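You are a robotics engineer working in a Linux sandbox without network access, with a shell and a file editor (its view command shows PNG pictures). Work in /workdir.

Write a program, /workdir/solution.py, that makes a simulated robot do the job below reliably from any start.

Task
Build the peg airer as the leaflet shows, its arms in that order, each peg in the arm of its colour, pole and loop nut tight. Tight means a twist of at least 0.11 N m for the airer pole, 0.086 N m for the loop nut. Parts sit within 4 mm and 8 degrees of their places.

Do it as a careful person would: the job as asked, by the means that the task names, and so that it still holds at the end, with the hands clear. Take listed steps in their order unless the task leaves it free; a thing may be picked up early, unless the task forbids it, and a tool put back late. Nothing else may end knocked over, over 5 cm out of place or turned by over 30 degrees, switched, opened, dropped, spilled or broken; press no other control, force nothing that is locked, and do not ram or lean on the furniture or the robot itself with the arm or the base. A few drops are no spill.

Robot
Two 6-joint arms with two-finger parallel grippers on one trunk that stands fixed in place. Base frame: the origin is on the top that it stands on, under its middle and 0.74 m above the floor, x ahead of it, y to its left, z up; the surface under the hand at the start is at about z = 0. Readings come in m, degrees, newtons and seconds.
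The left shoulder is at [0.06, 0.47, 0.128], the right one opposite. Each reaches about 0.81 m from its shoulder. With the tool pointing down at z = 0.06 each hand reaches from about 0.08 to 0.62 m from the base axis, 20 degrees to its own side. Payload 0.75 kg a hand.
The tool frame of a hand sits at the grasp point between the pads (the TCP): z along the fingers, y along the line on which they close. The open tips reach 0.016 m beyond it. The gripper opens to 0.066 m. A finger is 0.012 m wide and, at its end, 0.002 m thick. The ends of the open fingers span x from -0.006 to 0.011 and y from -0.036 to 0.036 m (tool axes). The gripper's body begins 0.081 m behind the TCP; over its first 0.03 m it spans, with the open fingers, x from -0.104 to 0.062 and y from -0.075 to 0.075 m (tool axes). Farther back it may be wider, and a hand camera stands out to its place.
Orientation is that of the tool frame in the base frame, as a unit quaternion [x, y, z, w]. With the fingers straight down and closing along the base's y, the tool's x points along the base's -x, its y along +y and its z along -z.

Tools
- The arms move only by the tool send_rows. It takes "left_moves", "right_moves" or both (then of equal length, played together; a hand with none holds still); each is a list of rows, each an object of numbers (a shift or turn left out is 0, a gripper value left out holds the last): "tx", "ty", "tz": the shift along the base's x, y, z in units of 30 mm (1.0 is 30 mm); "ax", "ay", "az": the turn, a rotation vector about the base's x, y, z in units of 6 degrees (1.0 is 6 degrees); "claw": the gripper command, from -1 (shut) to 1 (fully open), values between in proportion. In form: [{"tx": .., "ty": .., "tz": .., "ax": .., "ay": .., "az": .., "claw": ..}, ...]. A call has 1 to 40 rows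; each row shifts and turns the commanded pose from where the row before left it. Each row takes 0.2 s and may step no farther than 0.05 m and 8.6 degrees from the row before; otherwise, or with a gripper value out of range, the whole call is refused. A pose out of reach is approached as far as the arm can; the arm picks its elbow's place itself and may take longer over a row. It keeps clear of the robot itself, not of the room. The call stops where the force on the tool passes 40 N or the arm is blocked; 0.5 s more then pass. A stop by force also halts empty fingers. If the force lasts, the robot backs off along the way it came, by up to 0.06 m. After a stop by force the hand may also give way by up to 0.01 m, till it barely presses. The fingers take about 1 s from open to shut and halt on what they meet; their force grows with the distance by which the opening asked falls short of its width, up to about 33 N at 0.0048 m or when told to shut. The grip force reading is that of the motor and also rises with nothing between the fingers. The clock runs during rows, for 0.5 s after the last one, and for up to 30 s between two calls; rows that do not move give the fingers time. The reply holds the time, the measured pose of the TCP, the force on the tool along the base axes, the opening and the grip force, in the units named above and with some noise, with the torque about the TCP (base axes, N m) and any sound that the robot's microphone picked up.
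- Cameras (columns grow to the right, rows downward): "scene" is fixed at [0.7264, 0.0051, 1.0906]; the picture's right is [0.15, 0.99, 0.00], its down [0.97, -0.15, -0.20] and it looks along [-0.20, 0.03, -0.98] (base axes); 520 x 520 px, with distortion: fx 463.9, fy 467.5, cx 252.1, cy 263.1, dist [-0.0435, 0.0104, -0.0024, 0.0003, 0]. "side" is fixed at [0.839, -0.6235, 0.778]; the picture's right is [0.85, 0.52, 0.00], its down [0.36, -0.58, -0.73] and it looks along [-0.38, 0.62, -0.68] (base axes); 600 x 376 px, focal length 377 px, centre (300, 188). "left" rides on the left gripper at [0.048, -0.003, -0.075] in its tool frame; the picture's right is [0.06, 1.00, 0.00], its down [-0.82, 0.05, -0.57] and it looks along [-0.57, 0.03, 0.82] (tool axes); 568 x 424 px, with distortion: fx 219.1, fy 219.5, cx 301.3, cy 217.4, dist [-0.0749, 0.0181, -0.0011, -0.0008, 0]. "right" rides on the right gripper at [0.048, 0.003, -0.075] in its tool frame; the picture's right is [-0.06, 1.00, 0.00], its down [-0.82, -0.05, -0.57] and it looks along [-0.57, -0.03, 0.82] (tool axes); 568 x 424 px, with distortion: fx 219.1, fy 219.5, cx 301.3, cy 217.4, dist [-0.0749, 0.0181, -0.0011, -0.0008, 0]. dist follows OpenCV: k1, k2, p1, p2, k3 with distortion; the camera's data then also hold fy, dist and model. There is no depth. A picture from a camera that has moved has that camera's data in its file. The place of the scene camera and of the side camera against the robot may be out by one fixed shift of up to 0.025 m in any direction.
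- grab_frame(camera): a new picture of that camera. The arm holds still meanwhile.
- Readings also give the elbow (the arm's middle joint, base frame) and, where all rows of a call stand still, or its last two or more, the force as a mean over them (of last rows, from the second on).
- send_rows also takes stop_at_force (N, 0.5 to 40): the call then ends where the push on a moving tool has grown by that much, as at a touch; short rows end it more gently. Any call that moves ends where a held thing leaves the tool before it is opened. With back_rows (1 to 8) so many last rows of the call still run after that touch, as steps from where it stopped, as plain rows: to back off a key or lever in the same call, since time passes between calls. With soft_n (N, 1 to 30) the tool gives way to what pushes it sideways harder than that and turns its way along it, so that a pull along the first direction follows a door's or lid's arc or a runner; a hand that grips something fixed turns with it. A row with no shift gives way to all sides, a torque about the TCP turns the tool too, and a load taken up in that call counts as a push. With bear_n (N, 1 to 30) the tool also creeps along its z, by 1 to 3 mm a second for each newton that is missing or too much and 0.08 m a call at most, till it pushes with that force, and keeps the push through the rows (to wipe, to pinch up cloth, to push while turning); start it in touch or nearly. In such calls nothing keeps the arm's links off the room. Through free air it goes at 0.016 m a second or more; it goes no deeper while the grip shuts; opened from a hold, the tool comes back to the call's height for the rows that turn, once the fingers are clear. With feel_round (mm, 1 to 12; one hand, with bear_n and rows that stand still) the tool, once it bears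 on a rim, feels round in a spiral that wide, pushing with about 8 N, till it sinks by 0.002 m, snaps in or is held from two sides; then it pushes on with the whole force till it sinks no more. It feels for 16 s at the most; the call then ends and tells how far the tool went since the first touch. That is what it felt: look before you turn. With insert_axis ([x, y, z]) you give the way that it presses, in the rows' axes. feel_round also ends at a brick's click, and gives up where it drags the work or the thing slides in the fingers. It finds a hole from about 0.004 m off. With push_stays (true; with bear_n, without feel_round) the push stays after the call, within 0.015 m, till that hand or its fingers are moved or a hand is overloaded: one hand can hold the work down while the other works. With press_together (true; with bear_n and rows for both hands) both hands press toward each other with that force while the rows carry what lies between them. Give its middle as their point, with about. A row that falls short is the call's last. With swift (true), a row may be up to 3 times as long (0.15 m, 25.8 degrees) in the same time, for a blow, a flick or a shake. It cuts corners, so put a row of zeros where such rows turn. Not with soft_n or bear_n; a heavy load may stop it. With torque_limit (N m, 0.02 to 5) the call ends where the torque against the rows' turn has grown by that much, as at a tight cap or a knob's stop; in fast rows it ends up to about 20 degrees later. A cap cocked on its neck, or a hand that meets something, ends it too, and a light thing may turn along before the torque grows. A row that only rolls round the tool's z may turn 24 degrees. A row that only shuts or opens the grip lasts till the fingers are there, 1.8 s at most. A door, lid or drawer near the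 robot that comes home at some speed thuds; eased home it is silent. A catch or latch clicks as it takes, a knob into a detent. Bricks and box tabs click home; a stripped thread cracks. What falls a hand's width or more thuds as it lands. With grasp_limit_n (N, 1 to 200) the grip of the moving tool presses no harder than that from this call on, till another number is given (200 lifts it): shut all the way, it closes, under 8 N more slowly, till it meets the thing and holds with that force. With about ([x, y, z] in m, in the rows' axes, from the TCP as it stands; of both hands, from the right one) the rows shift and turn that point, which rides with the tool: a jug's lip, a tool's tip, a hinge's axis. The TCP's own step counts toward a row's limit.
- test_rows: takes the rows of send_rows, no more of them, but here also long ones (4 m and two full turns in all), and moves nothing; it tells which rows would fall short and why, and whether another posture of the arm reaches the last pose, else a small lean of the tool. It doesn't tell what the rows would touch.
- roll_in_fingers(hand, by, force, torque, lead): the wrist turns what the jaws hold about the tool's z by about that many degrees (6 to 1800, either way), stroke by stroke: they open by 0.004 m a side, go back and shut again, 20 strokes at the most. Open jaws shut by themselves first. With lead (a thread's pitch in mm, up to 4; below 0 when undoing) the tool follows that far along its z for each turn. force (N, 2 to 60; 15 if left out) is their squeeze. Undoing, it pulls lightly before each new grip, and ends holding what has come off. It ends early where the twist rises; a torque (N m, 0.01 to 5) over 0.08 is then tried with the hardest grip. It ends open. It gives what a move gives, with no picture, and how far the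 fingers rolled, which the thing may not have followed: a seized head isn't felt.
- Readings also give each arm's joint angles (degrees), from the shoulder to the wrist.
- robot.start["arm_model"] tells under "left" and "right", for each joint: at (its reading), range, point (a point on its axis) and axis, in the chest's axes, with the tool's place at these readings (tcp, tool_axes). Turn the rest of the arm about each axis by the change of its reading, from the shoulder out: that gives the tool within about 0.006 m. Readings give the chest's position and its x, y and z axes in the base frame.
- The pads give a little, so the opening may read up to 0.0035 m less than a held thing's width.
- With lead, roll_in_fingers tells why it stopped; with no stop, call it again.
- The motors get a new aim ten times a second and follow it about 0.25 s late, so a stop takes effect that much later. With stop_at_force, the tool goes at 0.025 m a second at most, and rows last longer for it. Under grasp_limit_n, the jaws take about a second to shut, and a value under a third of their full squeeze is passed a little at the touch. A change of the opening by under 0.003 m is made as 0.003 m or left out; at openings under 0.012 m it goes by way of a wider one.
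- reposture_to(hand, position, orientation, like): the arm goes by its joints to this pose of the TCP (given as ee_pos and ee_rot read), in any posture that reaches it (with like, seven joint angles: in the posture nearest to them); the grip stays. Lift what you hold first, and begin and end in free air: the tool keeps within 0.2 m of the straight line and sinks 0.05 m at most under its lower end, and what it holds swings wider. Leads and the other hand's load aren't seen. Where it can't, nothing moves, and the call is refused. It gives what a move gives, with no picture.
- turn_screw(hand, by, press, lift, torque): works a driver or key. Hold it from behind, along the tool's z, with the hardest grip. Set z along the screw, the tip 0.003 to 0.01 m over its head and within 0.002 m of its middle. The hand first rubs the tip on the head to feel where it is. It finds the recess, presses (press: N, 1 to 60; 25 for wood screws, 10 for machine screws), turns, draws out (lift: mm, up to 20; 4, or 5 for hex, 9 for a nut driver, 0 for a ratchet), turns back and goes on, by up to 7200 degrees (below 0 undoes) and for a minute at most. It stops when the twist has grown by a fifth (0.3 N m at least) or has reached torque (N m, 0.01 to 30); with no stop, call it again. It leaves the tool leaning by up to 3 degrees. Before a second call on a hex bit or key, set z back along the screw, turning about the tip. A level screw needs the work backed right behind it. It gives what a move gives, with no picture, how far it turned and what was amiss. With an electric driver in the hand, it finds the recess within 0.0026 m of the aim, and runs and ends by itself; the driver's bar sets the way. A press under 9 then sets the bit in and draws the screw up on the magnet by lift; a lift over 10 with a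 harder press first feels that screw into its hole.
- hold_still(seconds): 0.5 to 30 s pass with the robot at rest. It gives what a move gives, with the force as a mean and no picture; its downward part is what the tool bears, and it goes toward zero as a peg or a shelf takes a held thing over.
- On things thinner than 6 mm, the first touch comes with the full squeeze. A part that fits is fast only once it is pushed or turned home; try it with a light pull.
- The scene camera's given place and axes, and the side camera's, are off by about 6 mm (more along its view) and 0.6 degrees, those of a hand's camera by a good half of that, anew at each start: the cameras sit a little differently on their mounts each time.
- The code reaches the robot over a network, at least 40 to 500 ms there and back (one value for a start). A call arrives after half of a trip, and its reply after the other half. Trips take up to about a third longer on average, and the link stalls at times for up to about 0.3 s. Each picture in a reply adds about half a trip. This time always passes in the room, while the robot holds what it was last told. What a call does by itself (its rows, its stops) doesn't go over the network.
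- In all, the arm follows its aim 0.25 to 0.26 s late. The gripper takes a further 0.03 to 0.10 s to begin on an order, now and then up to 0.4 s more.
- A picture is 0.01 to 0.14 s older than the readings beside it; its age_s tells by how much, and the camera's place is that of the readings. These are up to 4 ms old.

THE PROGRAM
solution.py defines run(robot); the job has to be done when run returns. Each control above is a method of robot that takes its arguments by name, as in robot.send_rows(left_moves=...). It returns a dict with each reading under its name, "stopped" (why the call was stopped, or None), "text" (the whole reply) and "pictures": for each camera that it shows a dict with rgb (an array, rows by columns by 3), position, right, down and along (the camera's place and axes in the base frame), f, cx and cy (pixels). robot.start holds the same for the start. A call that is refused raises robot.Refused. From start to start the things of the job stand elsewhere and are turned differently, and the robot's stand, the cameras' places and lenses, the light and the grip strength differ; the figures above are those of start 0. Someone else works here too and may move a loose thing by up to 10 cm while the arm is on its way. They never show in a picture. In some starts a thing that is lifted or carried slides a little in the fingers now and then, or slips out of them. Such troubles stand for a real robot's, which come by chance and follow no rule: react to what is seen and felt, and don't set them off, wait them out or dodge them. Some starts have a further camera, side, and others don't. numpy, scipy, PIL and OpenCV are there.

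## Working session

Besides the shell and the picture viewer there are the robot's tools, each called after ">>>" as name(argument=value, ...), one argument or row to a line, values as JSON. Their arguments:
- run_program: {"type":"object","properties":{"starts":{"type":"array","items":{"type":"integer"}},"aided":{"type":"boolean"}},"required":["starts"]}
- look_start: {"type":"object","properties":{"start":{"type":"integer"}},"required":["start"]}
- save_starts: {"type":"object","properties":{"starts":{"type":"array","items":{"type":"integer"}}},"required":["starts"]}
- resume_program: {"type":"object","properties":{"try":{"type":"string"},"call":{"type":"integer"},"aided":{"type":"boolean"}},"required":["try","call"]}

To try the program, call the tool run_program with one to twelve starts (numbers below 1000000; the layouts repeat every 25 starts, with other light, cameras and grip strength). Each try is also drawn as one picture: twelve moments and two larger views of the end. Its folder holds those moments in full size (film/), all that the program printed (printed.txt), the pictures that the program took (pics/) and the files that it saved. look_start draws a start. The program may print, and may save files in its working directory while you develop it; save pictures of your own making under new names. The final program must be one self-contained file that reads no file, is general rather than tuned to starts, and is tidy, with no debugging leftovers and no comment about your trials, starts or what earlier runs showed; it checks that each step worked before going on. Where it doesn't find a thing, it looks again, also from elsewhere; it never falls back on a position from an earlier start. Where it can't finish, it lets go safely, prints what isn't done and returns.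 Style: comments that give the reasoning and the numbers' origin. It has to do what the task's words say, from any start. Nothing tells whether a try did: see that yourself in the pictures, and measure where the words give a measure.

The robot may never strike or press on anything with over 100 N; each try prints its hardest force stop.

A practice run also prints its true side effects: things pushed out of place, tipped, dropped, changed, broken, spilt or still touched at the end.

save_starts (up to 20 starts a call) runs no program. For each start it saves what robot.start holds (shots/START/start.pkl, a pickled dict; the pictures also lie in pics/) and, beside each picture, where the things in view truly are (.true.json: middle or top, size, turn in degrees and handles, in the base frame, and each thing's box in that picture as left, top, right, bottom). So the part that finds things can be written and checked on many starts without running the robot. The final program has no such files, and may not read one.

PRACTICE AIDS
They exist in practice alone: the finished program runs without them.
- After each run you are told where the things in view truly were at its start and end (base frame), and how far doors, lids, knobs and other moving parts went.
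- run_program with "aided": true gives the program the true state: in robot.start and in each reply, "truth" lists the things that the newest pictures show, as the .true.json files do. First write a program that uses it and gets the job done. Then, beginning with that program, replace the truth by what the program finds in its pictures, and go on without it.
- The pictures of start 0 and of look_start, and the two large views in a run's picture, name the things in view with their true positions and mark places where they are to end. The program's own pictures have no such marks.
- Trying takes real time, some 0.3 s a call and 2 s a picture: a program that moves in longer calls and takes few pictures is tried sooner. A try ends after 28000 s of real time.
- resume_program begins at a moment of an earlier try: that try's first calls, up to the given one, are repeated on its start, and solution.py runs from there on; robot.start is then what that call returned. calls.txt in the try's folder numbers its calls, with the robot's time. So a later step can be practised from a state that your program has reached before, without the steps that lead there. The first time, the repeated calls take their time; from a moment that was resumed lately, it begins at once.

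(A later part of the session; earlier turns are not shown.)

```bash
cd /workdir && sed -n 1,470p src/g_job.py
```

```text
# ---------------------------------------------------------------- the job

# Postures of the left arm (the right one mirrors them) that keep the hand high above all things and show its half of
# the table and the leaflet. Every joint takes very different angles, so that its error can be told from the others'.
SURVEY = np.array([[0, -25, 110, 0, 85, 0], [-5, 15, 72, -25, 100, -60], [-12, 18, 58, 0, 100, -130],
                   [-10, 25, 55, 35, 110, 35], [-30, 25, 55, 15, 110, 85], [-45, 15, 68, -15, 75, 40],
                   [-45, 15, 65, 15, 70, 130], [-45, 10, 55, -5, 95, 140], [-28, 12, 70, 10, 70, 150],
                   [-8, 10, 75, 0, 85, 160], [-30, 5, 78, -10, 102, 110], [-20, -35, 125, 25, 72, 70.]])
PARK = SURVEY[0]
TABLE = (0.15, -0.65), (0.8, 0.65)      # corners of the area that the hands reach

# Heights of each part over its final place: where it clears the airer, first meets it, and comes to rest on it.
# They follow from the shapes; pole and nut rest on the start of their threads, and a peg on its push fit.
Seat = collections.namedtuple('Seat', 'clear rim floor')
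SEATS = {kind: Seat(*np.array(heights) * MM) for kind, heights in {
    'pole': (12, 12, 3.5), 'hub': (62, 62, 0), 'arm': (18, 18, 1), 'disc': (24, 24, 1),
    'nut': (12, 12, 6), 'peg': (64.5, 14.5, 11)}.items()}
HOVER = 12 * MM                         # more than a travelling arm ends off its aim
POCKET, RING = 22.5 * MM, 127.5 * MM    # from the pole to a bar's tongue, and from there to its ring


def mirrored(arm, postures):
    """Postures of the left arm, as they are for that arm."""
    return postures * [-arm.sign, 1, 1, -arm.sign, 1, -arm.sign]


def upright(T):
    return frame(T[:3, 3], rz(bearing(T[:3, 0])))


def tight(torques):
    """Whether a run of wrist torques (N m) shows a tight thread.

    The task asks for 0.11 at most. The joints' friction adds about 0.05 to a reading and noise as much again, so it
    takes two readings near 0.26, or six over 0.19 where the fingers slip round first.
    """
    return np.mean(torques[-2:]) > 0.26 or min(torques[-6:]) > 0.19


class Job:
    """The build. The right hand fits the bars, from the tray on its side, and the left hand all else."""

    def __init__(self, robot):
        self.robot, self.scene = robot, Scene()
        self.left, self.right = self.arms = [Arm(robot, name, robot.start) for name in ('left', 'right')]
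        self.left.other, self.right.other = self.right, self.left
        self.trays = [Body('parts tray', 'grey'), Body('arm tray', 'grey')]
        self.scene.rack = self.trays[0]
        self.foot, self.disc = Body('foot', 'slate'), Body('disc', 'slate')
        self.hub, self.pole, self.nut = [Body(kind, 'white') for kind in ('hub', 'pole', 'nut')]
        self.bars, self.pegs = [[Body(kind, colour) for colour in COLOURS] for kind in ('arm', 'peg')]
        self.mates = dict(zip(self.bars + self.pegs, self.pegs + self.bars))
        # Each part's final pose in the foot's frame; those of the bars and pegs come with the leaflet.
        self.places = {body: frame(Z * height * MM) for body, height in
                       ((self.foot, 0), (self.pole, 20), (self.hub, 110), (self.disc, 148), (self.nut, 160))}
        self.leaflet = None
        self.built = [self.foot]
        self.loose = set()                      # set in, but not yet screwed down or pressed home
        self.askew = {}                         # bars out of line, and how far anticlockwise their rings are
        self.turned = collections.Counter()     # degrees that the pole and the nut have been screwed
        self.tries = collections.Counter()      # how often a peg has been pressed, or a bar straightened
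        self.bound_for = frame()                # where a hand last travelled to
        self.mishaps = 0

    # ------------------------------------------------------------ moving and looking

    def move(self, arm, q, alone=True):
        """Brings the arm to that posture, clear of everything; unless they work together, the other arm parks first."""
        other = arm.other
        if q is None:
            raise Trouble(f'the {arm.name} arm does not reach')
        if alone and max(abs(other.q - PARK)[:3]) > 25:
            self.move(other, PARK, False)
        self.bound_for = arm.tool(q)
        with self.scene.imagining(present=[Limb(other, [other.q])]):
            arm.travel(self.scene.route(arm, q))

    def look(self, arm):
        """A view from the arm's camera; empty fingers open first, to hide less."""
        if not arm.load and arm.width < OPEN - 3 * MM:
            arm.jaws(OPEN)
        return View(arm, self.robot.grab_frame(camera=arm.name)['pictures'][arm.name])

    def survey(self):
        """Calibrates the arms, reads the leaflet and finds every thing."""
        # The first pictures are taken at rest, so they give each camera's place on its tool.
        for arm in self.arms:
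            View(arm, self.robot.start['pictures'][arm.name])
        for arm in self.arms[::-1]:
            arm.anchor()
            arm.travel([arm.q, PARK])
        views = []
        # If the leaflet isn't made out, the round is repeated a little to either side.
        for elsewhere in (0, 1, -1):
            for arm in self.arms[::-1]:
                for q in mirrored(arm, SURVEY + elsewhere * np.array([4, 0, 0, 0, 0, 12])):
                    arm.travel([arm.q, q])
                    views.append(self.look(arm))
            self.leaflet, order = read_leaflet(calibrate(self.arms, views), views)
            if order:
                break
        else:
            raise Trouble('the leaflet cannot be read')
        for parts, out, height in ((self.bars, POCKET, 116 * MM), (self.pegs, POCKET + RING, 83.5 * MM)):
            parts.sort(key=lambda part: order.index(part.colour))
            self.places.update({part: frame(R=rz(72 * k)) @ frame([out, 0, height]) for k, part in enumerate(parts)})
        things = self.scene.things = [self.leaflet]
        left, right = [[view for view in views if view.arm is arm] for arm in self.arms]
        # Each thing is first looked for on the side where it is laid out, the larger ones before the smaller.
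        for bodies, pictures, low, high in (([self.foot], views, (0.25, -0.25), (0.7, 0.25)),
                                            ([self.trays[1], *self.bars], right, (0.25, -0.65), (0.78, 0)),
                                            ([self.trays[0], self.hub, self.pole, self.nut, self.disc, *self.pegs],
                                             left, (0.22, 0), (0.78, 0.62))):
            for body in bodies:
                if not find(body, pictures, things, low, high):
                    self.search(body)
                self.hang(body)
                things.append(body)
        # The pole stands on a pin of its tray, on which nothing may be set down later.
        pin = apply(inv(self.trays[0].T), self.pole.T[:3, 3]) / MM
        self.trays[0].solids.append(Block(pin - [5, 5, 4], pin + [5, 5, 12]))

    def search(self, body):
        """Looks for a thing that is not where it was, from the nearer arm's survey postures first."""
        note('SEARCH', body)
        last = np.array([0.45, 0, 0]) if body.T is None else body.T[:3, 3]
        views = []
        for arm in sorted(self.arms, key=lambda arm: norm(arm.shoulder - last)):
            # The best view of the last known place has it 0.2 m ahead, and above the fingers in the picture.
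            for q in sorted(mirrored(arm, SURVEY),
                            key=lambda q: norm(apply(inv(arm.camera(q)), last * [1, 1, 0]) - [0, -0.08, 0.2])):
                try:
                    self.move(arm, q)
                except Trouble:
                    continue
                views.append(self.look(arm))
                if len(views) % 4 == 0 and (body in self.built[1:] and self.refit([body], views, (3, 3, 3, 2, 2, 4))
                                            or find(body, views, self.scene.things, *TABLE)):
                    spy('found', body)
                    body.strayed = False
                    self.review(views, body)
                    return views
        raise Trouble(f'the {body} is nowhere to be seen')

    def review(self, views, found):
        """Where one loose thing has moved, others may have, too: these are found anew as far as the views show them."""
        loads = [arm.load for arm in self.arms]
        for body in self.scene.things:
            loose = body not in (self.leaflet, found, *loads, *self.built)
            if loose and sum(self.in_sight([body], [view]) for view in views) > 1:
                if not self.refit([body], views, (3, 3, 0.5, 0.3, 0.3, 2), enough=0.4):
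                    body.strayed = not find(body, views, self.scene.things, *TABLE)
                    note('  REVIEW', body, body.strayed); spy('', body)
            if body not in loads:
                self.hang(body)

    def hang(self, body):
        """A peg that is upright over a hole of the rack hangs in it, which gives its height."""
        for hole in self.scene.holes() if body.kind == 'peg' else ():
            if apart(body.T, hole)[0] < 0.014 and body.T[2, 2] > 0.98:
                body.T = frame([*body.T[:2, 3], hole[2, 3]])

    def refit(self, bodies, views, spread, pivot=None, moves=(), enough=0.33):
        """Corrects the pose of bodies that move as one from the views, if these show them; tells whether they do.

        Unless the fit from the present pose is plainly right, each of the moves is tried as a start, too, and has to
        beat it by a margin. Chance alone gives a support of about 0.2.
        """
        before, fits = [body.T for body in bodies], []
        for move in (np.eye(4), *moves):
            for body, T in zip(bodies, before):
                body.T = move @ T
            support, count = fit(bodies, views, spread, self.scene.things, pivot, (14, 8, 5, 3, 2))
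            margin = 0.13 * fits[0][2] if fits else 0
            fits.append(((support - 0.2) * count - margin, support, count, [body.T for body in bodies]))
            if fits[0][1] > 0.8:
                break
        _, support, _, poses = max(fits, key=first)
        note_fit(bodies, support, fits, pivot, poses, before)
        for body, T in zip(bodies, poses if support > enough else before):
            body.T = T
        spy('', bodies[-1])
        return support > enough

    def place(self, body, base):
        """The final place of a part, going by the pose of another part."""
        return upright(base.T @ inv(self.places[base]) @ self.places[body])

    def stand_airer(self, T):
        """Puts all built parts in their places on a foot at T."""
        for body in self.built:
            body.T = shifted(T @ self.places[body], Z * (SEATS[body.kind].floor if body in self.loose else 0))

    def in_sight(self, bodies, views):
        return sum(len(body.outline(view, self.scene.things)[0]) for body in bodies for view in views) > 25

    def see_airer(self, views):
        """Measures where the airer stands and how it is turned; tells whether the views show it."""
        bars, turns = [bar for bar in self.bars if bar in self.built], np.arange(-180, 180, 2)
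        # The hub may have spun by any amount, so the bars' colours vote on its turn before the outline is fitted.
        poses = np.array([self.foot.T @ frame(R=rz(turn)) for turn in turns])
        votes, spine = np.ones(len(turns)), np.linspace([20, 0, 28], [110, 0, 28], 10) * MM
        for bar, view in itertools.product(bars, views):
            uv = view.project([apply(T @ self.places[bar], spine) for T in poses])
            votes += np.sum(likeness(bar.colour, view.colours(uv)) * view.shows(uv), 1)
        best = np.argmax(votes * (1 - abs(turns) / 360))
        if bars: note('  votes', turns[best], votes[best], votes[90])
        self.stand_airer(self.foot.T)
        core = [body for body in self.built if body.kind in ('foot', 'pole', 'hub')]
        # A bare hub looks the same every 72 degrees, so a few starts cover all its turns.
        moves = swings(self.foot.T, rz, (-24, -12, 12, 24, 36) if self.hub in core and not bars else [turns[best]])
        seen = self.refit(core + bars, views, (3, 3, 0, 0, 0, 4 * (self.hub in core)), None, moves)
        self.stand_airer(self.foot.T)
        return seen

    def see_bar(self, bar, views):
        """Measures where a bar's ring is; its peg goes along."""
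        peg, before = self.mates[bar], bar.T
        seen = self.refit([bar], views, (2, 3, 1.5, 0.5, 0.5, 2), bar.T @ frame(RING * X),
                          swings(bar.T, rz, (-6, -3, 3, 6)))
        if peg in self.built:
            peg.T = bar.T @ inv(before) @ peg.T
        return seen

    def see_peg(self, peg, views):
        """Measures how high and how tilted a peg stands in its ring."""
        bar = self.mates[peg]
        if not self.see_bar(bar, views):
            return False
        peg.T = self.place(peg, bar)
        ring = peg.T @ frame(55 * MM * Z)
        # It may be part of the way home, rest on its push fit, or lean to any side with its clip caught on the ring.
        caught = [ring @ frame(R=rz(side) @ ry(17)) @ frame([3 * MM, 0, 23 * MM]) @ inv(ring)
                  for side in range(0, 360, 45)]
        return self.refit([peg], views, (0.4, 0.4, 3, 4, 4, 0), ring, [frame(Z * up * MM) for up in (5, 11)] + caught)

    def inspect(self, views):
        """Checks that the airer is as it should be, as far as the views show it: above all its newest part."""
        if not self.see_airer(views) and self.in_sight([self.foot], views):
            self.foot.strayed = True
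            raise Trouble('the airer is not where it was')
        for body in [body for body in self.built[:-1] if body.colour in COLOURS] + self.built[-1:]:
            place = body.T
            turns = (-3, 3) if body.colour in COLOURS else (-60, -30, 30, 60, 90) if body is self.nut else ()
            spread, moves = (1.5, 1.5, 3, 2, 2, 4), swings(self.foot.T, rz, turns)
            if self.in_sight([body], views) and not self.refit([body], views, spread, None, moves, 0.25):
                self.search(body)
            if apart(body.T, place)[0] > (0.025 if body.kind == 'peg' else 0.015):
                self.built.remove(body)
                raise Trouble(f'the {body} is not in its place')
            body.T = place

    def find_airer(self):
        """Looks for the airer anew. Its round foot shows no turn, so the last known one is the best guess."""
        turn = self.foot.T[:3, :3]
        views = self.search(self.foot)
        self.foot.T = frame(self.foot.T[:3, 3], turn)
        self.inspect(views)

    def hover(self, arm, T, body, alone=True):
        """Brings the tool to T, over a part of the airer, and measures that part from there."""
        self.move(arm, arm.joints(T), alone)
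        before, views = body.T, [self.look(arm)]
        self.see_airer(views)
        seen = (self.see_peg(body, views) if body.kind == 'peg' else
                self.refit([body], views, (2, 2, 0.5, 0.3, 0.3, 8), body.T @ GRIPS[body.kind][0].pose))
        if not seen or apart(body.T, before)[0] > 0.025:
            self.foot.strayed = True
            raise Trouble(f'the {body} is not where it was')

    # ------------------------------------------------------------ taking and placing

    def take(self, arm, body, way):
        """Measures the body from close by and takes hold of it. False if it was not where it was thought to be."""
        planned, retreat = way.tool(body), way.retreat(body)
        self.move(arm, arm.joints(shifted(planned, retreat)))
        views, body.glimpses = body.glimpses + [self.look(arm)], []
        # One view gives no depth, so the body is taken to be at its known height.
        tilt = 0.3 if body.T[2, 2] > 0.99 else 3
        if not self.in_sight([body], views[-1:]):
            arm.line(shifted(planned, 0.03 * unit(retreat)))
            views.append(self.look(arm))
        # A poor fit leads to a search; once that has borne the place out, less is asked of the next one.
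        enough = 0.6 if body.colour == 'white' else 0.5 if body.kind == 'arm' else 0.4
        enough = max(enough - 0.08 * len(self.scene.shunned), 0.38)
        spread = 4, 4, 0.5 if len(views) == 1 else 2, tilt, tilt, 5
        if not self.refit([body], views, spread, frame((body.T @ way.grip.pose)[:3, 3]), enough=enough):
            self.scene.shunned.append(planned)
            self.search(body)
            return False
        distance, angle = apart(way.tool(body), planned)
        # The fingers may have only 4 mm to spare, so a larger correction needs a new plan.
        if distance > 4 * MM or angle > 8:
            body.glimpses = views[-1:]
            return False
        self.close_on(arm, body, way)
        return True

    def close_on(self, arm, body, way):
        """Moves the open fingers straight onto the body, and shuts them."""
        T, grip = way.tool(body), way.grip
        arm.jaws(grip.width + 2 * way.spare)
        arm.retreat = way.retreat(body)
        arm.line(shifted(T, unit(arm.retreat) * MM))
        arm.settle(PAD, apply(T, PAD))
        off = apply(inv(arm.tool()) @ T, PAD) - PAD
        arm.pinch(body, grip.width)
        arm.load, arm.grip, arm.chances, arm.source = body, grip, 0, apply(arm.tool(), PAD)
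        # Shutting centres the body between the fingers, but not along the pads.
        arm.gripped = arm.held = frame(off * [1, 0, 1]) @ inv(T) @ body.T

    def hand_over(self, giver, mounts):
        """Passes a load to the other hand, which takes it in a way that suits one of the mounts."""
        taker, body = giver.other, giver.load
        giver.chances -= 1
        T, way = self.scene.meeting(giver, mounts)
        self.move(giver, giver.joints(T))
        self.see_load(giver)
        self.move(taker, taker.joints(shifted(way.tool(body), way.retreat(body))), False)
        self.close_on(taker, body, way)
        taker.chances, taker.retreat = 2, None
        giver.load, giver.retreat = None, -giver.grip.rise * T[:3, 2]
        giver.jaws(OPEN)
        self.withdraw(giver)

    def withdraw(self, arm):
        """Takes the hand back to free air; a rise starts with the shoulder alone, or its lag would drag the hand
        sideways.
        """
        retreat, arm.retreat = arm.retreat, None
        T = shifted(arm.tool(), retreat)
        if retreat[2] > 0.4 * norm(retreat):
            arm.sink(-6 * MM)
        arm.line(arm.raised(T, 0) if arm.joints(T, 0.6) is None else T)

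    def let_go(self, arm):
        """Opens just enough to miss the neighbours (or the nut's loop, which is 36 mm wide), and withdraws."""
        body, arm.load = arm.load, None
        body.T = arm.tool() @ arm.held
        arm.jaws(48 * MM if body is self.nut else arm.grip.width + 8 * MM)
        self.withdraw(arm)

    def see_load(self, arm):
        """Measures how the load sits in the fingers, where it may have slid down or swung about the pads."""
        view, body = self.look(arm), arm.load
        tool = arm.tool(view.q)
        body.T, pads = tool @ arm.gripped, tool @ frame(PAD)
        spread = 2, 0.7, 2, 1, 4, 1
        if not self.refit([body], [view], spread, pads, swings(pads, ry, (-12, 12)), 0.3):
            # A long slide runs nearly along the line of sight and is easily imagined, so it is only a second guess.
            slides = [frame((tool[:3, 1] * tool[2, 1] - Z) * d * MM) for d in (5, 10, 15)]
            self.refit([body], [view], spread, pads, slides + swings(pads, ry, (-48, -36, -24, -12, 12, 24, 36, 48)))
        arm.held = inv(tool) @ body.T
        distance, angle = apart(arm.gripped @ arm.grip.pose, arm.held @ arm.grip.pose)
        if distance > 4 * MM or angle > 7:
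            arm.gripped = arm.held
        if angle > 18:
            raise Trouble(f'the {body} has swung in the fingers')
        return view

    def carry(self, arm, goal, rise):
        """Brings the load to that height over the handiest of the goal's look-alike turns, and returns that one."""
        body = arm.load
        goals = [goal @ frame(R=rz(turn)) for turn in range(0, 360, PERIOD[body.kind])]
        tools = [shifted(T, 6 * MM * Z) @ inv(arm.held) for T in goals]
        costs = self.scene.costs(arm, tools, [rise * Z] * len(goals), arm.grip.width + 8 * MM, lenient=True)
        if costs.min() == np.inf:
            raise Trouble(f'the {body} cannot be placed as it is held')
        self.move(arm, arm.joints(shifted(tools[costs.argmin()], rise * Z)))
        return goals[costs.argmin()]

    def put_down(self, arm, pose):
        """Hangs the load in the rack or, by feel, lays it on the table."""
        body, rack = arm.load, self.scene.rack
        if body.kind == 'peg' and pose[2, 2] > 0.9 and pose[2, 3] > 8 * MM:
            offset = self.insert(arm, rack, inv(rack.T) @ pose)
            self.let_go(arm)
            body.T = rack.T @ offset
        else:
            pose = self.carry(arm, pose, 0.03)
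            self.see_load(arm)
            arm.retreat = 0.04 * Z
            arm.line(shifted(pose, 3 * MM * Z) @ inv(arm.held))
            place = apply(pose @ inv(arm.held), PAD)
            arm.seat(PAD, place, rim=1, floor=place[2], press=4 * MM, widest=-1)     # no rim to find, so no circling
            self.let_go(arm)

    def set_back(self, arm):
        """Lowers a load that the fingers caught again higher up onto what broke its fall, and lets it go."""
        here, place = apply(arm.tool(), PAD), arm.source
        if norm((here - place)[:2]) > 0.02:
            place = np.r_[here[:2], place[2]]
        arm.grip, arm.chances, arm.load.strayed = arm.grip._replace(width=arm.width), 0, True
        arm.retreat = arm.grip.rise * Z
        arm.seat(PAD, place, place[2], place[2], 5 * MM, 3.5 * MM)
        self.let_go(arm)

    def unload(self, arm):
        """Sets the load down on the first free place that suits the way it is held."""
        scene, body = self.scene, arm.load
        holes = scene.free_holes(body) if body.kind == 'peg' and arm.chances > -2 else []
        places = [poses for rest in STOPS[body.kind] for poses in scene.free_places(body, [arm], rest)]
        for pose in itertools.chain(holes, *places):
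            if scene.costs(arm, [shifted(pose, 6 * MM * Z) @ inv(arm.held)], [0.08 * Z], arm.width + 0.01)[0] < np.inf:
                return self.put_down(arm, pose)
        raise Trouble(f'there is no safe place for the {body}')

    def shift(self, body):
        """Moves a loose part away, to where it can be taken for its place: a peg, for even the farthest ring."""
        spot, rise = self.scene.canopy.T[:3, 3], SEATS[body.kind].clear + HOVER
        arms, turn = (self.arms[::-1], 270) if body.kind == 'arm' else (self.arms, bearing(spot - self.left.shoulder))
        goal = frame(spot, rz(turn)) @ next(T for part, T in self.places.items() if part.kind == body.kind)
        for _ in range(3):
            if body.strayed:
                self.search(body)
            mounts = self.scene.wanted(arms[0], body, goal, rise)
            plan = self.scene.detour(arms, body, mounts, rise) or self.scene.detour(arms, body, mounts, rise, True)
            if not plan:
                break
            taker, way, stop = plan
            if self.take(taker, body, way):
                self.withdraw(taker)
                return self.put_down(taker, stop)
        raise Trouble(f'the {body} cannot be moved out of the way')

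    def fetch(self, arm, body, goal):
        """Gets the body into that arm's fingers in a way that suits the goal."""
        arms, rise = sorted(self.arms, key=lambda other: other is not arm), SEATS[body.kind].clear + HOVER
        for _ in range(8):
            if body.strayed:
                self.search(body)
            plan = self.scene.plan(arms, body, goal, rise)
            if not plan and any(then.min() < np.inf for _, then in self.scene.mounts(arm, body, goal, rise)):
                # It may be hemmed in. Pegs topple at a touch, so they are moved away rather than shaved past.
                gaps = {part: body.distance(apply(part.T, part.points)).min()
                        for part in self.places if part not in (body, *self.built)}
                near = sorted((part for part in gaps if gaps[part] < 0.03),
                              key=lambda part: (part.kind != 'peg', gaps[part]))
                if not near or near[0].kind != 'peg':
                    plan = self.scene.plan(arms, body, goal, rise, lenient=True)
                if not plan and near:
                    self.shift(near[0])
                    continue
            if not plan:
                break
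            taker, way, stop = plan
            if self.take(taker, body, way):
                taker.chances = 2 * (stop is None)
                self.withdraw(taker)
                if stop is None:
                    return
                self.put_down(taker, stop)
        body.strayed = True
        raise Trouble(f'the {body} cannot be picked up')

    def insert(self, arm, base, offset):
        """Sets the load in at its place, given in the frame of the base, and returns that place as it was turned."""
        body = arm.load
        clear, rim, floor = SEATS[body.kind] if base in self.built else SEATS['peg']._replace(floor=5 * MM)
        arm.chances -= 1
        goal = upright(base.T @ offset)
        offset = offset @ inv(goal) @ self.carry(arm, goal, clear + HOVER)
        arm.retreat = HOVER * Z
        # Load and base are measured twice on the way down, each time in one picture, so that the arm's errors cancel.
        views, guess = [], base.T
        for heights in ([clear], [rim]) if clear == rim else ([clear, rim + 4 * MM], [rim]):
            views.append(self.see_load(arm))
            base.T = guess
```

```bash
cd /workdir && sed -n 470,890p src/g_job.py
```

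```text
            base.T = guess
            seen = (self.see_bar(base, views) if base.kind == 'arm' else
                    self.refit([base], views, (1.5, 1.5, 0.2, 0.1, 0.1, 3), frame(goal[:3, 3])))
            if not seen and base in self.built and self.in_sight([base], views[-1:]) and not self.see_airer(views):
                self.foot.strayed = True
                raise Trouble('the airer is not where it was')
            goal = upright(base.T @ offset)
            for height in heights:
                over = shifted(goal, (height + 5 * MM) * Z)
                distance, angle = apart(arm.tool() @ arm.held, over)
                if distance > 4 * MM or angle > 1.5:
                    arm.line(over @ inv(arm.held))
                arm.retreat = (clear + HOVER - height) * Z
        # The point that is steered is the one that meets the rim: a peg's shank, or the bottom of any other part.
        lead = Z * (clear - rim)
        arm.settle(apply(arm.held, lead), apply(over, lead), height=2.5 * MM)
        arm.retreat = (clear + HOVER) * Z
        place = apply(goal, lead)
        met = arm.seat(apply(arm.held, lead), place, place[2] + rim, place[2] + floor,
                       (4.5 if body.kind == 'arm' else 7) * MM, (4 if base.kind == 'arm' else 6) * MM)
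        view = self.see_load(arm)
        if base.kind == 'arm':
            self.see_bar(base, [view])
        off = apply(body.T, lead) - apply(base.T @ offset, lead)
        note('  height', off / MM, met)
        # A part that sits on the rim is still high; a peg may lean in its ring, since pressing will right it.
        leeway = 7 * MM if base.kind == 'arm' else max(3 * MM, 0.3 * (rim - floor))
        if not met or norm(off[:2]) > 9 * MM or off[2] > floor + leeway:
            arm.retreat = (clear + HOVER - off[2]) * Z
            raise Trouble(f'the {body} did not go in')
        arm.retreat = max(clear + HOVER, arm.grip.rise) * Z
        return offset

    def persist(self, step, *arguments):
        """Runs a step; after a mishap it backs the hands off and runs it again."""
        self.scene.shunned = []
        for tries_left in range(5, -1, -1):
            try:
                for arm in self.arms:
                    self.back_off(arm)
                for arm in self.arms:
                    if arm.load and arm.chances <= 0:
                        self.unload(arm)
                if self.foot.strayed:
                    self.find_airer()
                return step(*arguments)
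            except Trouble as trouble:
                note('TROUBLE', trouble)
                self.mishaps += 1
                self.scene.shunned.append(self.bound_for)
                if not tries_left or self.mishaps > 25:
                    raise

    def back_off(self, arm):
        """Frees a hand from wherever a step left it."""
        if arm.load is self.foot:
            arm.load = None
        if arm.has_slipped():
            self.set_back(arm)
        if arm.retreat is not None:
            if not arm.load:
                arm.jaws(arm.width + 0.012)
            self.withdraw(arm)

    def mount(self, arm, body, base):
        """Fetches a part, sets it in on its base, and checks that it stays there."""
        if body in self.built:
            return
        note('mount', body)
        goal = self.place(body, base)
        if body not in (arm.load, arm.other.load):
            self.fetch(arm, body, goal)
        # A bar that was picked up from its side or back goes to the other hand, and comes back the right way up.
        if arm.load is body and arm.grip.drawback == np.inf:
            self.hand_over(arm, anyhow(RING_END))
        if arm.other.load is body:
            self.hand_over(arm.other, self.scene.mounts(arm, body, goal, SEATS[body.kind].clear + HOVER))
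        self.places[body] = self.places[base] @ self.insert(arm, base, inv(self.places[base]) @ self.places[body])
        self.built.append(body)
        if body.kind in ('pole', 'nut', 'peg'):
            self.loose.add(body)
        self.let_go(arm)
        self.inspect([self.look(arm)])

    # ------------------------------------------------------------ the steps

    def drag_foot(self):
        """Slides the foot, which is laid out too far away to build on, to the work spot."""
        scene, foot, grip = self.scene, self.foot, GRIPS['foot'][0]
        spot, stud = scene.canopy.T[:3, 3], grip.pose[:3, 3]
        for attempt in range(6):
            # With the foot's x along the way, the grip's turns put a finger behind the stud, to push it.
            foot.T = frame(foot.T[:3, 3] * [1, 1, 0], rz(bearing(spot - foot.T[:3, 3])))
            gap = spot - foot.T[:3, 3]
            note('drag', gap / MM)
            # It may stop a little short, but hardly any nearer to the leaflet.
            if norm(gap + 2 * MM * X) < (5 + attempt) * MM:
                return
            goal = shifted(foot.T, gap)
            options = [(*cheapest(scene.picks(arm, foot, grip), scene.puts(arm, foot, grip, goal, grip.rise)), arm)
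                       for arm in self.arms if not arm.load]
            cost, way, arm = min(options, key=first)
            if cost == np.inf:
                break
            note('  plan', arm.name, cost, grip.leans[way.lean], grip.turns[way.turn])
            if not self.take(arm, foot, way):
                continue
            for _ in range(6):
                gap = (spot - apply(arm.tool() @ arm.held, stud)) * [1, 1, 0]
                # The 8 mm stud reads about 7 mm; less means that it is working its way out of the pads.
                if norm(gap) > 1.5 * MM and arm.width > 6.3 * MM:
                    n = int(norm(gap) / (7 * MM)) + 1
                    path = [arm.joints(shifted(arm.tool(), gap * k / n)) for k in range(1, n + 1)]
                    arm.steer([arm.aim + q - arm.q for q in path[:9] if q is not None], 1)
            self.let_go(arm)
            foot.T = frame(apply(foot.T, stud) * [1, 1, 0])
            if not self.refit([foot], [self.look(arm)], (4, 4, 0, 0, 0, 0), enough=0.5):
                self.search(foot)
        raise Trouble('the foot cannot be brought within reach of both hands')

    def clear_spot(self):
        """Moves the pegs that the airer would stand over or shut in, while they can still be reached."""
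        scene, grip = self.scene, GRIPS['peg'][0]
        spot = scene.canopy.T[:3, 3]
        for peg in sorted(self.pegs, key=lambda peg: -peg.T[2, 2] - norm(peg.T[:3, 3] - spot)):
            out = norm((apply(peg.T, peg.points) - spot)[:, :2]).min()
            with scene.imagining(present=[scene.canopy]):
                shut_in = out < 0.15 or out < 0.22 and all(way.cost > 8 for way in scene.picks(self.left, peg, grip))
            if out < 0.22: note('near', peg, out / MM, shut_in)
            if shut_in:
                self.shift(peg)

    def screw(self, body, stroke, whole):
        """Screws the pole or the nut down in strokes of the wrist, till it is tight.

        Its thread takes about whole degrees in all. Tightness much earlier than that would be a jam.
        """
        arm, grip = self.left, GRIPS[body.kind][0]
        starts = [grasp(grip, turn, 0) for turn in grip.turns if arm.joints(body.T @ grasp(grip, turn, 0)) is not None]
        if not starts:
            raise Trouble(f'the {body} is out of reach')
        hold = min(starts, key=lambda hold: abs(arm.joints(body.T @ hold)[5] + stroke / 2 - 20))
        self.hover(arm, arm.raised(body.T @ hold, grip.rise - SEATS[body.kind].floor), body)
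        T = upright(body.T) @ hold
        arm.jaws(grip.width + 0.022)
        arm.retreat = grip.rise * Z
        axis = np.r_[body.T[:2, 3], (self.places[body] @ grip.pose)[2, 3] + 2.5 * MM]
        arm.line(shifted(T, axis - apply(T, PAD * Z)))
        torques = [0]
        for _ in range(20):
            arm.settle(PAD * Z, axis, 1.3 * MM, 2.5 * MM)
            arm.pinch(body, grip.width)
            turns, centres = [], []
            while arm.aim[5] < stroke / 2 - 5 and not tight(torques):
                # The last stretch goes in small steps, so as not to overtighten. Each stroke first bears down a little.
                free = torques[-1] < 0.14 and self.turned[body] < whole - 150
                step = min(48 if free else 15, stroke / 2 - arm.aim[5])
                arm.roll(step, 0 if turns else arm.lowering(4 * MM))
                self.turned[body] += step
                turns.append(arm.q[5])
                torques.append(arm.reply[arm.name + '_moment'][2])
                centres.append(apply(arm.tool(), PAD * Z) - axis)
            note('  stroke', arm.width / MM, np.mean(centres, 0) / MM, torques[-len(centres):], self.turned[body])
            arm.jaws(grip.width + 0.022)
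            self.places[body] = frame(self.places[body][:3, 3], rz(bearing((inv(self.foot.T) @ arm.tool())[:3, 0])))
            self.stand_airer(self.foot.T)
            if tight(torques):
                break
            if len(turns) > 3:
                # A wrist that is off the thread's axis is pulled round in a circle; the next stroke moves toward its
                # middle.
                swing = np.exp(-1j * DEG * np.array(turns))
                middle = np.linalg.lstsq(np.c_[swing ** 0, swing], np.array(centres) @ [1, 1j, 0], rcond=None)[0][0]
                axis[:2] += np.clip([0.6 * middle.real, 0.6 * middle.imag], -2 * MM, 2 * MM)
            arm.roll(-stroke, arm.lowering(-4 * MM, 0))
        if not tight(torques) or self.turned[body] < 0.45 * whole:
            raise Trouble(f'the {body} does not screw down')
        print(f'The {body} is screwed down with {np.mean(torques[-2:]):.2f} N m.')
        self.loose.discard(body)
        self.withdraw(arm)
        self.inspect([self.look(arm)])

    def turn_hub(self, bar, by):
        """Pushes the bar round with the shut fingers, 0.1 m from the pole; clockwise, which cannot loosen the pole."""
        arm, scene = self.right, self.scene
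        start = bearing(bar.T[:3, 0])
        # The fingers come down 16 degrees behind the bar, and touch it at 6.
        spots = [self.foot.T[:3, 3] + rz(start + a) @ [0.1, 0, 0.135] for a in np.linspace(16, 6 - by, 22)]
        sweeps = np.array([[frame(P, pointing(heading, lean)) @ frame(-PAD) for P in spots]
                           for heading in range(0, 360, 20) for lean in range(-40, 41, 10)])
        costs = scene.costs(arm, sweeps[:, 0], [0.05 * Z] * len(sweeps), 0)
        with scene.imagining(set(self.bars) & set(self.built)):
            costs += sum(scene.costs(arm, sweeps[:, k], [0.05 * Z] * len(sweeps), 0) for k in (7, 14, 21))
        note('turn hub', by, costs.min(), costs.argmin())
        if costs.min() == np.inf:
            raise Trouble('the hub cannot be turned')
        tools = list(sweeps[costs.argmin()])
        self.move(arm, arm.joints(shifted(tools[0], 0.05 * Z)))
        arm.jaws(0)
        arm.retreat = 0.05 * Z
        arm.line(tools[0])
        # Should the sweep break off, the airer has to be looked for again.
        self.foot.strayed = True
        arm.follow([arm.joints(T) for T in tools + tools[-2:-4:-1]])
        self.foot.strayed = False
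        self.stand_airer(self.foot.T @ frame(R=rz(-by)))
        self.withdraw(arm)
        self.inspect([self.look(arm)])

    def fit_pole(self):
        if self.pole not in self.built and apart(self.foot.T, self.scene.canopy.T)[0] > 0.015:
            self.drag_foot()
        self.mount(self.left, self.pole, self.foot)
        self.screw(self.pole, 300, 1100)

    def handy_pocket(self):
        """The direction of the pocket that the right hand fills best."""
        directions = range(240, 300, 5)
        pockets = [frame(self.foot.T[:3, 3], rz(d)) @ self.places[self.bars[0]] for d in directions]
        costs = [min(then.min() for _, then in self.scene.mounts(self.right, self.bars[0], T, 0.03)) for T in pockets]
        note('direction', np.array(costs))
        return directions[2 + np.argmin(np.convolve(np.minimum(costs, 20), np.ones(5), 'valid'))]

    def fit_hub(self, direction):
        """Sets the hub on the pole with a pocket in that direction."""
        if self.hub not in self.built:
            self.stand_airer(frame(self.foot.T[:3, 3], rz(direction)))
        self.mount(self.left, self.hub, self.pole)

    def fit_bar(self, direction):
        """Fits the next bar in the leaflet's order, after turning the hub till its pocket lies in that direction."""
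        def ahead(bar):
            """How far clockwise the bar's pocket has to go, from -25 to 335 degrees."""
            return wrap(bearing(self.place(bar, self.foot)[:3, 0]) - direction - 155) + 155

        bar = self.right.load or next(bar for bar in self.bars if bar not in self.built)
        for _ in range(7):
            handles = [bar for bar in self.bars if bar in self.built]
            if not handles:
                # The first bar may have any pocket, so it takes the nearest.
                self.stand_airer(self.foot.T @ frame(R=rz(-72 * round(ahead(bar) / 72))))
            if ahead(bar) < 12 or not handles or self.right.load:
                return self.mount(self.right, bar, self.hub)
            handle = min(handles, key=ahead)
            self.turn_hub(handle, min(ahead(bar), 72 + ahead(handle), 85))
        raise Trouble('the hub does not turn')

    def fit_nut(self):
        self.mount(self.left, self.nut, self.disc)
        # Strokes of half a turn bring the fingers back to either side of the loop.
        self.screw(self.nut, 180, 2200)

    def reach_head(self, arm, peg, T, retreat, alone=True):
        """Puts the open fingers round the head of a peg in its ring, and returns where that head is when it is home."""
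        self.hover(arm, shifted(T, retreat), peg, alone)
        head = apply(peg.T, HEAD)
        arm.jaws(HEAD_WIDTH + 0.014)
        arm.retreat = retreat
        arm.line(shifted(T, head + MM * Z - apply(T, PAD)))
        arm.settle(PAD, head, height=1.5 * MM)
        return apply(self.place(peg, self.mates[peg]), HEAD)

    def press_pair(self, peg):
        """Presses the peg home while the other hand does the same to one across the airer.

        A peg takes 5 to 25 N, and 10 N on one ring alone would tip the airer over. Both are held by the head, which
        keeps them from jamming askew. The push grows in steps, and only a second try goes to the top of that range.
        """
        arms, k, hardest = [self.right, self.left], self.pegs.index(peg), 28 if self.tries[peg] else 20
        options = []
        for partner in self.pegs[k - 2], self.pegs[k - 3]:
            for pair in (peg, partner), (partner, peg):
                cost, holds = self.scene.presses(arms, pair, [self.place(peg, self.foot) for peg in pair])
                options.append((cost + 2 * (partner not in self.loose), pair, holds))
        cost, pair, holds = min(options, key=first)
        note('press', *pair, np.array([o[0] for o in options]), [round(np.arccos(-T[2, 2]) / DEG) for T, _ in holds or ()])
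        if cost == np.inf:
            raise Trouble(f'the {peg} cannot be pressed home')
        homes = {}
        for arm, peg, hold in reversed(list(zip(arms, pair, holds))):
            homes[arm] = self.reach_head(arm, peg, *hold, alone=arm is self.left)
        for arm, peg in zip(arms, pair):
            arm.pinch(peg, HEAD_WIDTH)
            _, rim, floor = homes[arm][2] + np.array(SEATS['peg'])
            height = apply(arm.tool(), PAD)[2]
            if height > rim + 2 * MM:
                # A peg that is caught by its clip is first stood up and let down onto its push fit.
                arm.settle(PAD, np.r_[homes[arm][:2], height], height=4 * MM)
                arm.seat(PAD, homes[arm], rim, floor, 4 * MM, 4 * MM)
        # The bars bend under the push, so a head that is home reads 2 mm low; that hand then eases off by 5 N.
        bear, proud = [arm.pressing(PAD) for arm in arms], np.full(2, np.inf)
        for force in range(4, hardest + 1, 4):
            before = proud
            proud = np.array([bear[k](force - 5 * (before[k] < -2 * MM)) - homes[arms[k]][2] for k in (0, 1)])
            note('  proud', proud / MM, [arm.width for arm in arms])
            if max(before + proud) < -2.5 * MM:
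                break
        self.tries.update(pair)
        self.askew = {}
        for arm in arms:
            arm.steer(arm.aims([arm.q]))
        for arm in arms:
            arm.jaws(HEAD_WIDTH + 0.014)
        for arm in arms:
            self.withdraw(arm)
        for arm, peg in zip(arms, pair):
            self.check_peg(peg, [self.look(arm)])
        peek(self, pair)

    def check_peg(self, peg, views):
        """Notes whether the peg is home, if the views show it; the limits keep inside the task's 4 mm and 8 degrees."""
        self.see_airer(views)
        if self.in_sight([peg], views) and self.see_peg(peg, views):
            proud = apply(peg.T - self.place(peg, self.mates[peg]), HEAD)[2]
            note('  home?', peg, proud / MM, np.arccos(peg.T[2, 2]) / DEG)
            (self.loose.add if proud > 2.2 * MM or peg.T[2, 2] < np.cos(7 * DEG) else self.loose.discard)(peg)
        self.stand_airer(self.foot.T)

    def fit_peg(self):
        """Sets the next peg into the ring of its colour or, once all are in, presses one home."""
        missing = [peg for peg in self.pegs if peg not in self.built]
        if missing:
            peg = self.left.load or missing[0]
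            self.mount(self.left, peg, self.mates[peg])
        else:
            self.press_pair(min((peg for peg in self.pegs if peg in self.loose), key=self.tries.__getitem__))

    def pegs_to_do(self):
        return any(peg not in self.built or peg in self.loose and self.tries[peg] < 3 for peg in self.pegs)

    def check_all(self):
        """Looks the whole airer over from above the nut, in three directions, and notes what is left to put right."""
        arm, views = self.left, []
        nut = self.nut.T[:3, 3]
        above = arm.joints(arm.raised(frame(nut, pointing(bearing(nut - arm.shoulder))), 0.08))
        for roll in (-120, 0, 120):
            self.move(arm, None if above is None else above + JOINT[5] * roll)
            views.append(self.look(arm))
        self.inspect(views)
        for peg in self.pegs:
            self.check_peg(peg, views)
        # A bar can swing 4 degrees in its pocket, which is 9 mm at its ring and over 4 mm at its middle. The pockets
        # are hidden now, so the tongues' mean shift tells the hub's turn; the nut has dragged them 0.2 mm clockwise.
        poses = []
        for bar in self.bars:
            place = bar.T
            if self.refit([bar], views, (1, 2, 1, 0.5, 0.5, 4), place, swings(place, rz, (-3, 3))):
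                poses.append(inv(place) @ bar.T)
            bar.T = place
        if len(poses) == len(self.bars):
            hub_turn = (np.mean([T[1, 3] for T in poses]) + 0.2 * MM) / POCKET
            skews = {bar: (T[1, 0] - hub_turn) * RING for bar, T in zip(self.bars, poses)}
            note('skew', np.array(list(skews.values())) / MM)
            self.askew = {bar: skew for bar, skew in skews.items() if abs(skew) > 2.7 * MM and self.tries[bar] < 2}

    def straighten(self):
        """Swings each skewed bar back into line with its pocket, by the head of its peg."""
        while self.askew:
            bar, skew = self.askew.popitem()
            peg = self.mates[bar]
            self.tries[bar] += 1
            options = [(*self.scene.presses([arm], [peg], [self.place(peg, self.foot)]), arm) for arm in self.arms]
            _, holds, arm = min(options, key=first)
            note('straighten', bar, skew / MM, arm.name)
            if holds:
                home = self.reach_head(arm, peg, *holds[0])
                point = apply(inv(arm.tool()), home) * [1, 0, 1]
                arm.pinch(peg, HEAD_WIDTH)
                arm.settle(point, home - skew * bar.T[:3, 1], 0.7 * MM, 4 * MM)
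                arm.jaws(HEAD_WIDTH + 0.014)
                self.withdraw(arm)
                self.stand_airer(self.foot.T)

    def build(self):
        """The steps, in the leaflet's order."""
        scene = self.scene
        self.survey()
        spy('survey', self)
        standing = [apply(thing.T, thing.points) for thing in scene.things] + [[arm.shoulder for arm in self.arms]]
        scene.table = Delaunay(np.concatenate(standing)[:, :2])
        scene.canopy = Body('canopy', None, frame(scene.work_spot(self.arms, self.leaflet, self.trays)))
        note('spot', scene.canopy.T[:3, 3] / MM)
        self.persist(self.clear_spot)
        self.persist(self.drag_foot)
        self.persist(self.fit_pole)
        direction = self.handy_pocket()
        self.persist(self.fit_hub, direction)
        while set(self.bars) - set(self.built):
            self.persist(self.fit_bar, direction)
        self.persist(self.mount, self.left, self.disc, self.hub)
        self.persist(self.fit_nut)
        while self.pegs_to_do() or self.askew:
            while self.pegs_to_do():
                self.persist(self.fit_peg)
            self.persist(self.straighten)
            self.persist(self.check_all)

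    def finish(self):
        """Empties the hands, brings them clear and says what is not done."""
        # The second round is for a hand that met a mishap, or had the other one in its way.
        for last_round, arm in itertools.product((False, True), self.arms):
            try:
                self.back_off(arm)
                if arm.load:
                    self.unload(arm)
                self.move(arm, PARK, False)
            except Trouble as trouble:
                if last_round:
                    print(f'The {arm.name} hand is not clear: {trouble}.')
        for part in self.pole, self.hub, *self.bars, self.disc, self.nut, *self.pegs:
            if part not in self.built or part in self.loose:
                print(f'Not done: the {part} is not {"fast" if part in self.built else "fitted"}.')


def run(robot):
    job = Job(robot)
    try:
        job.build()
    except Trouble as trouble:
        print(f'Stopped, because {trouble}.')
    job.finish()
```

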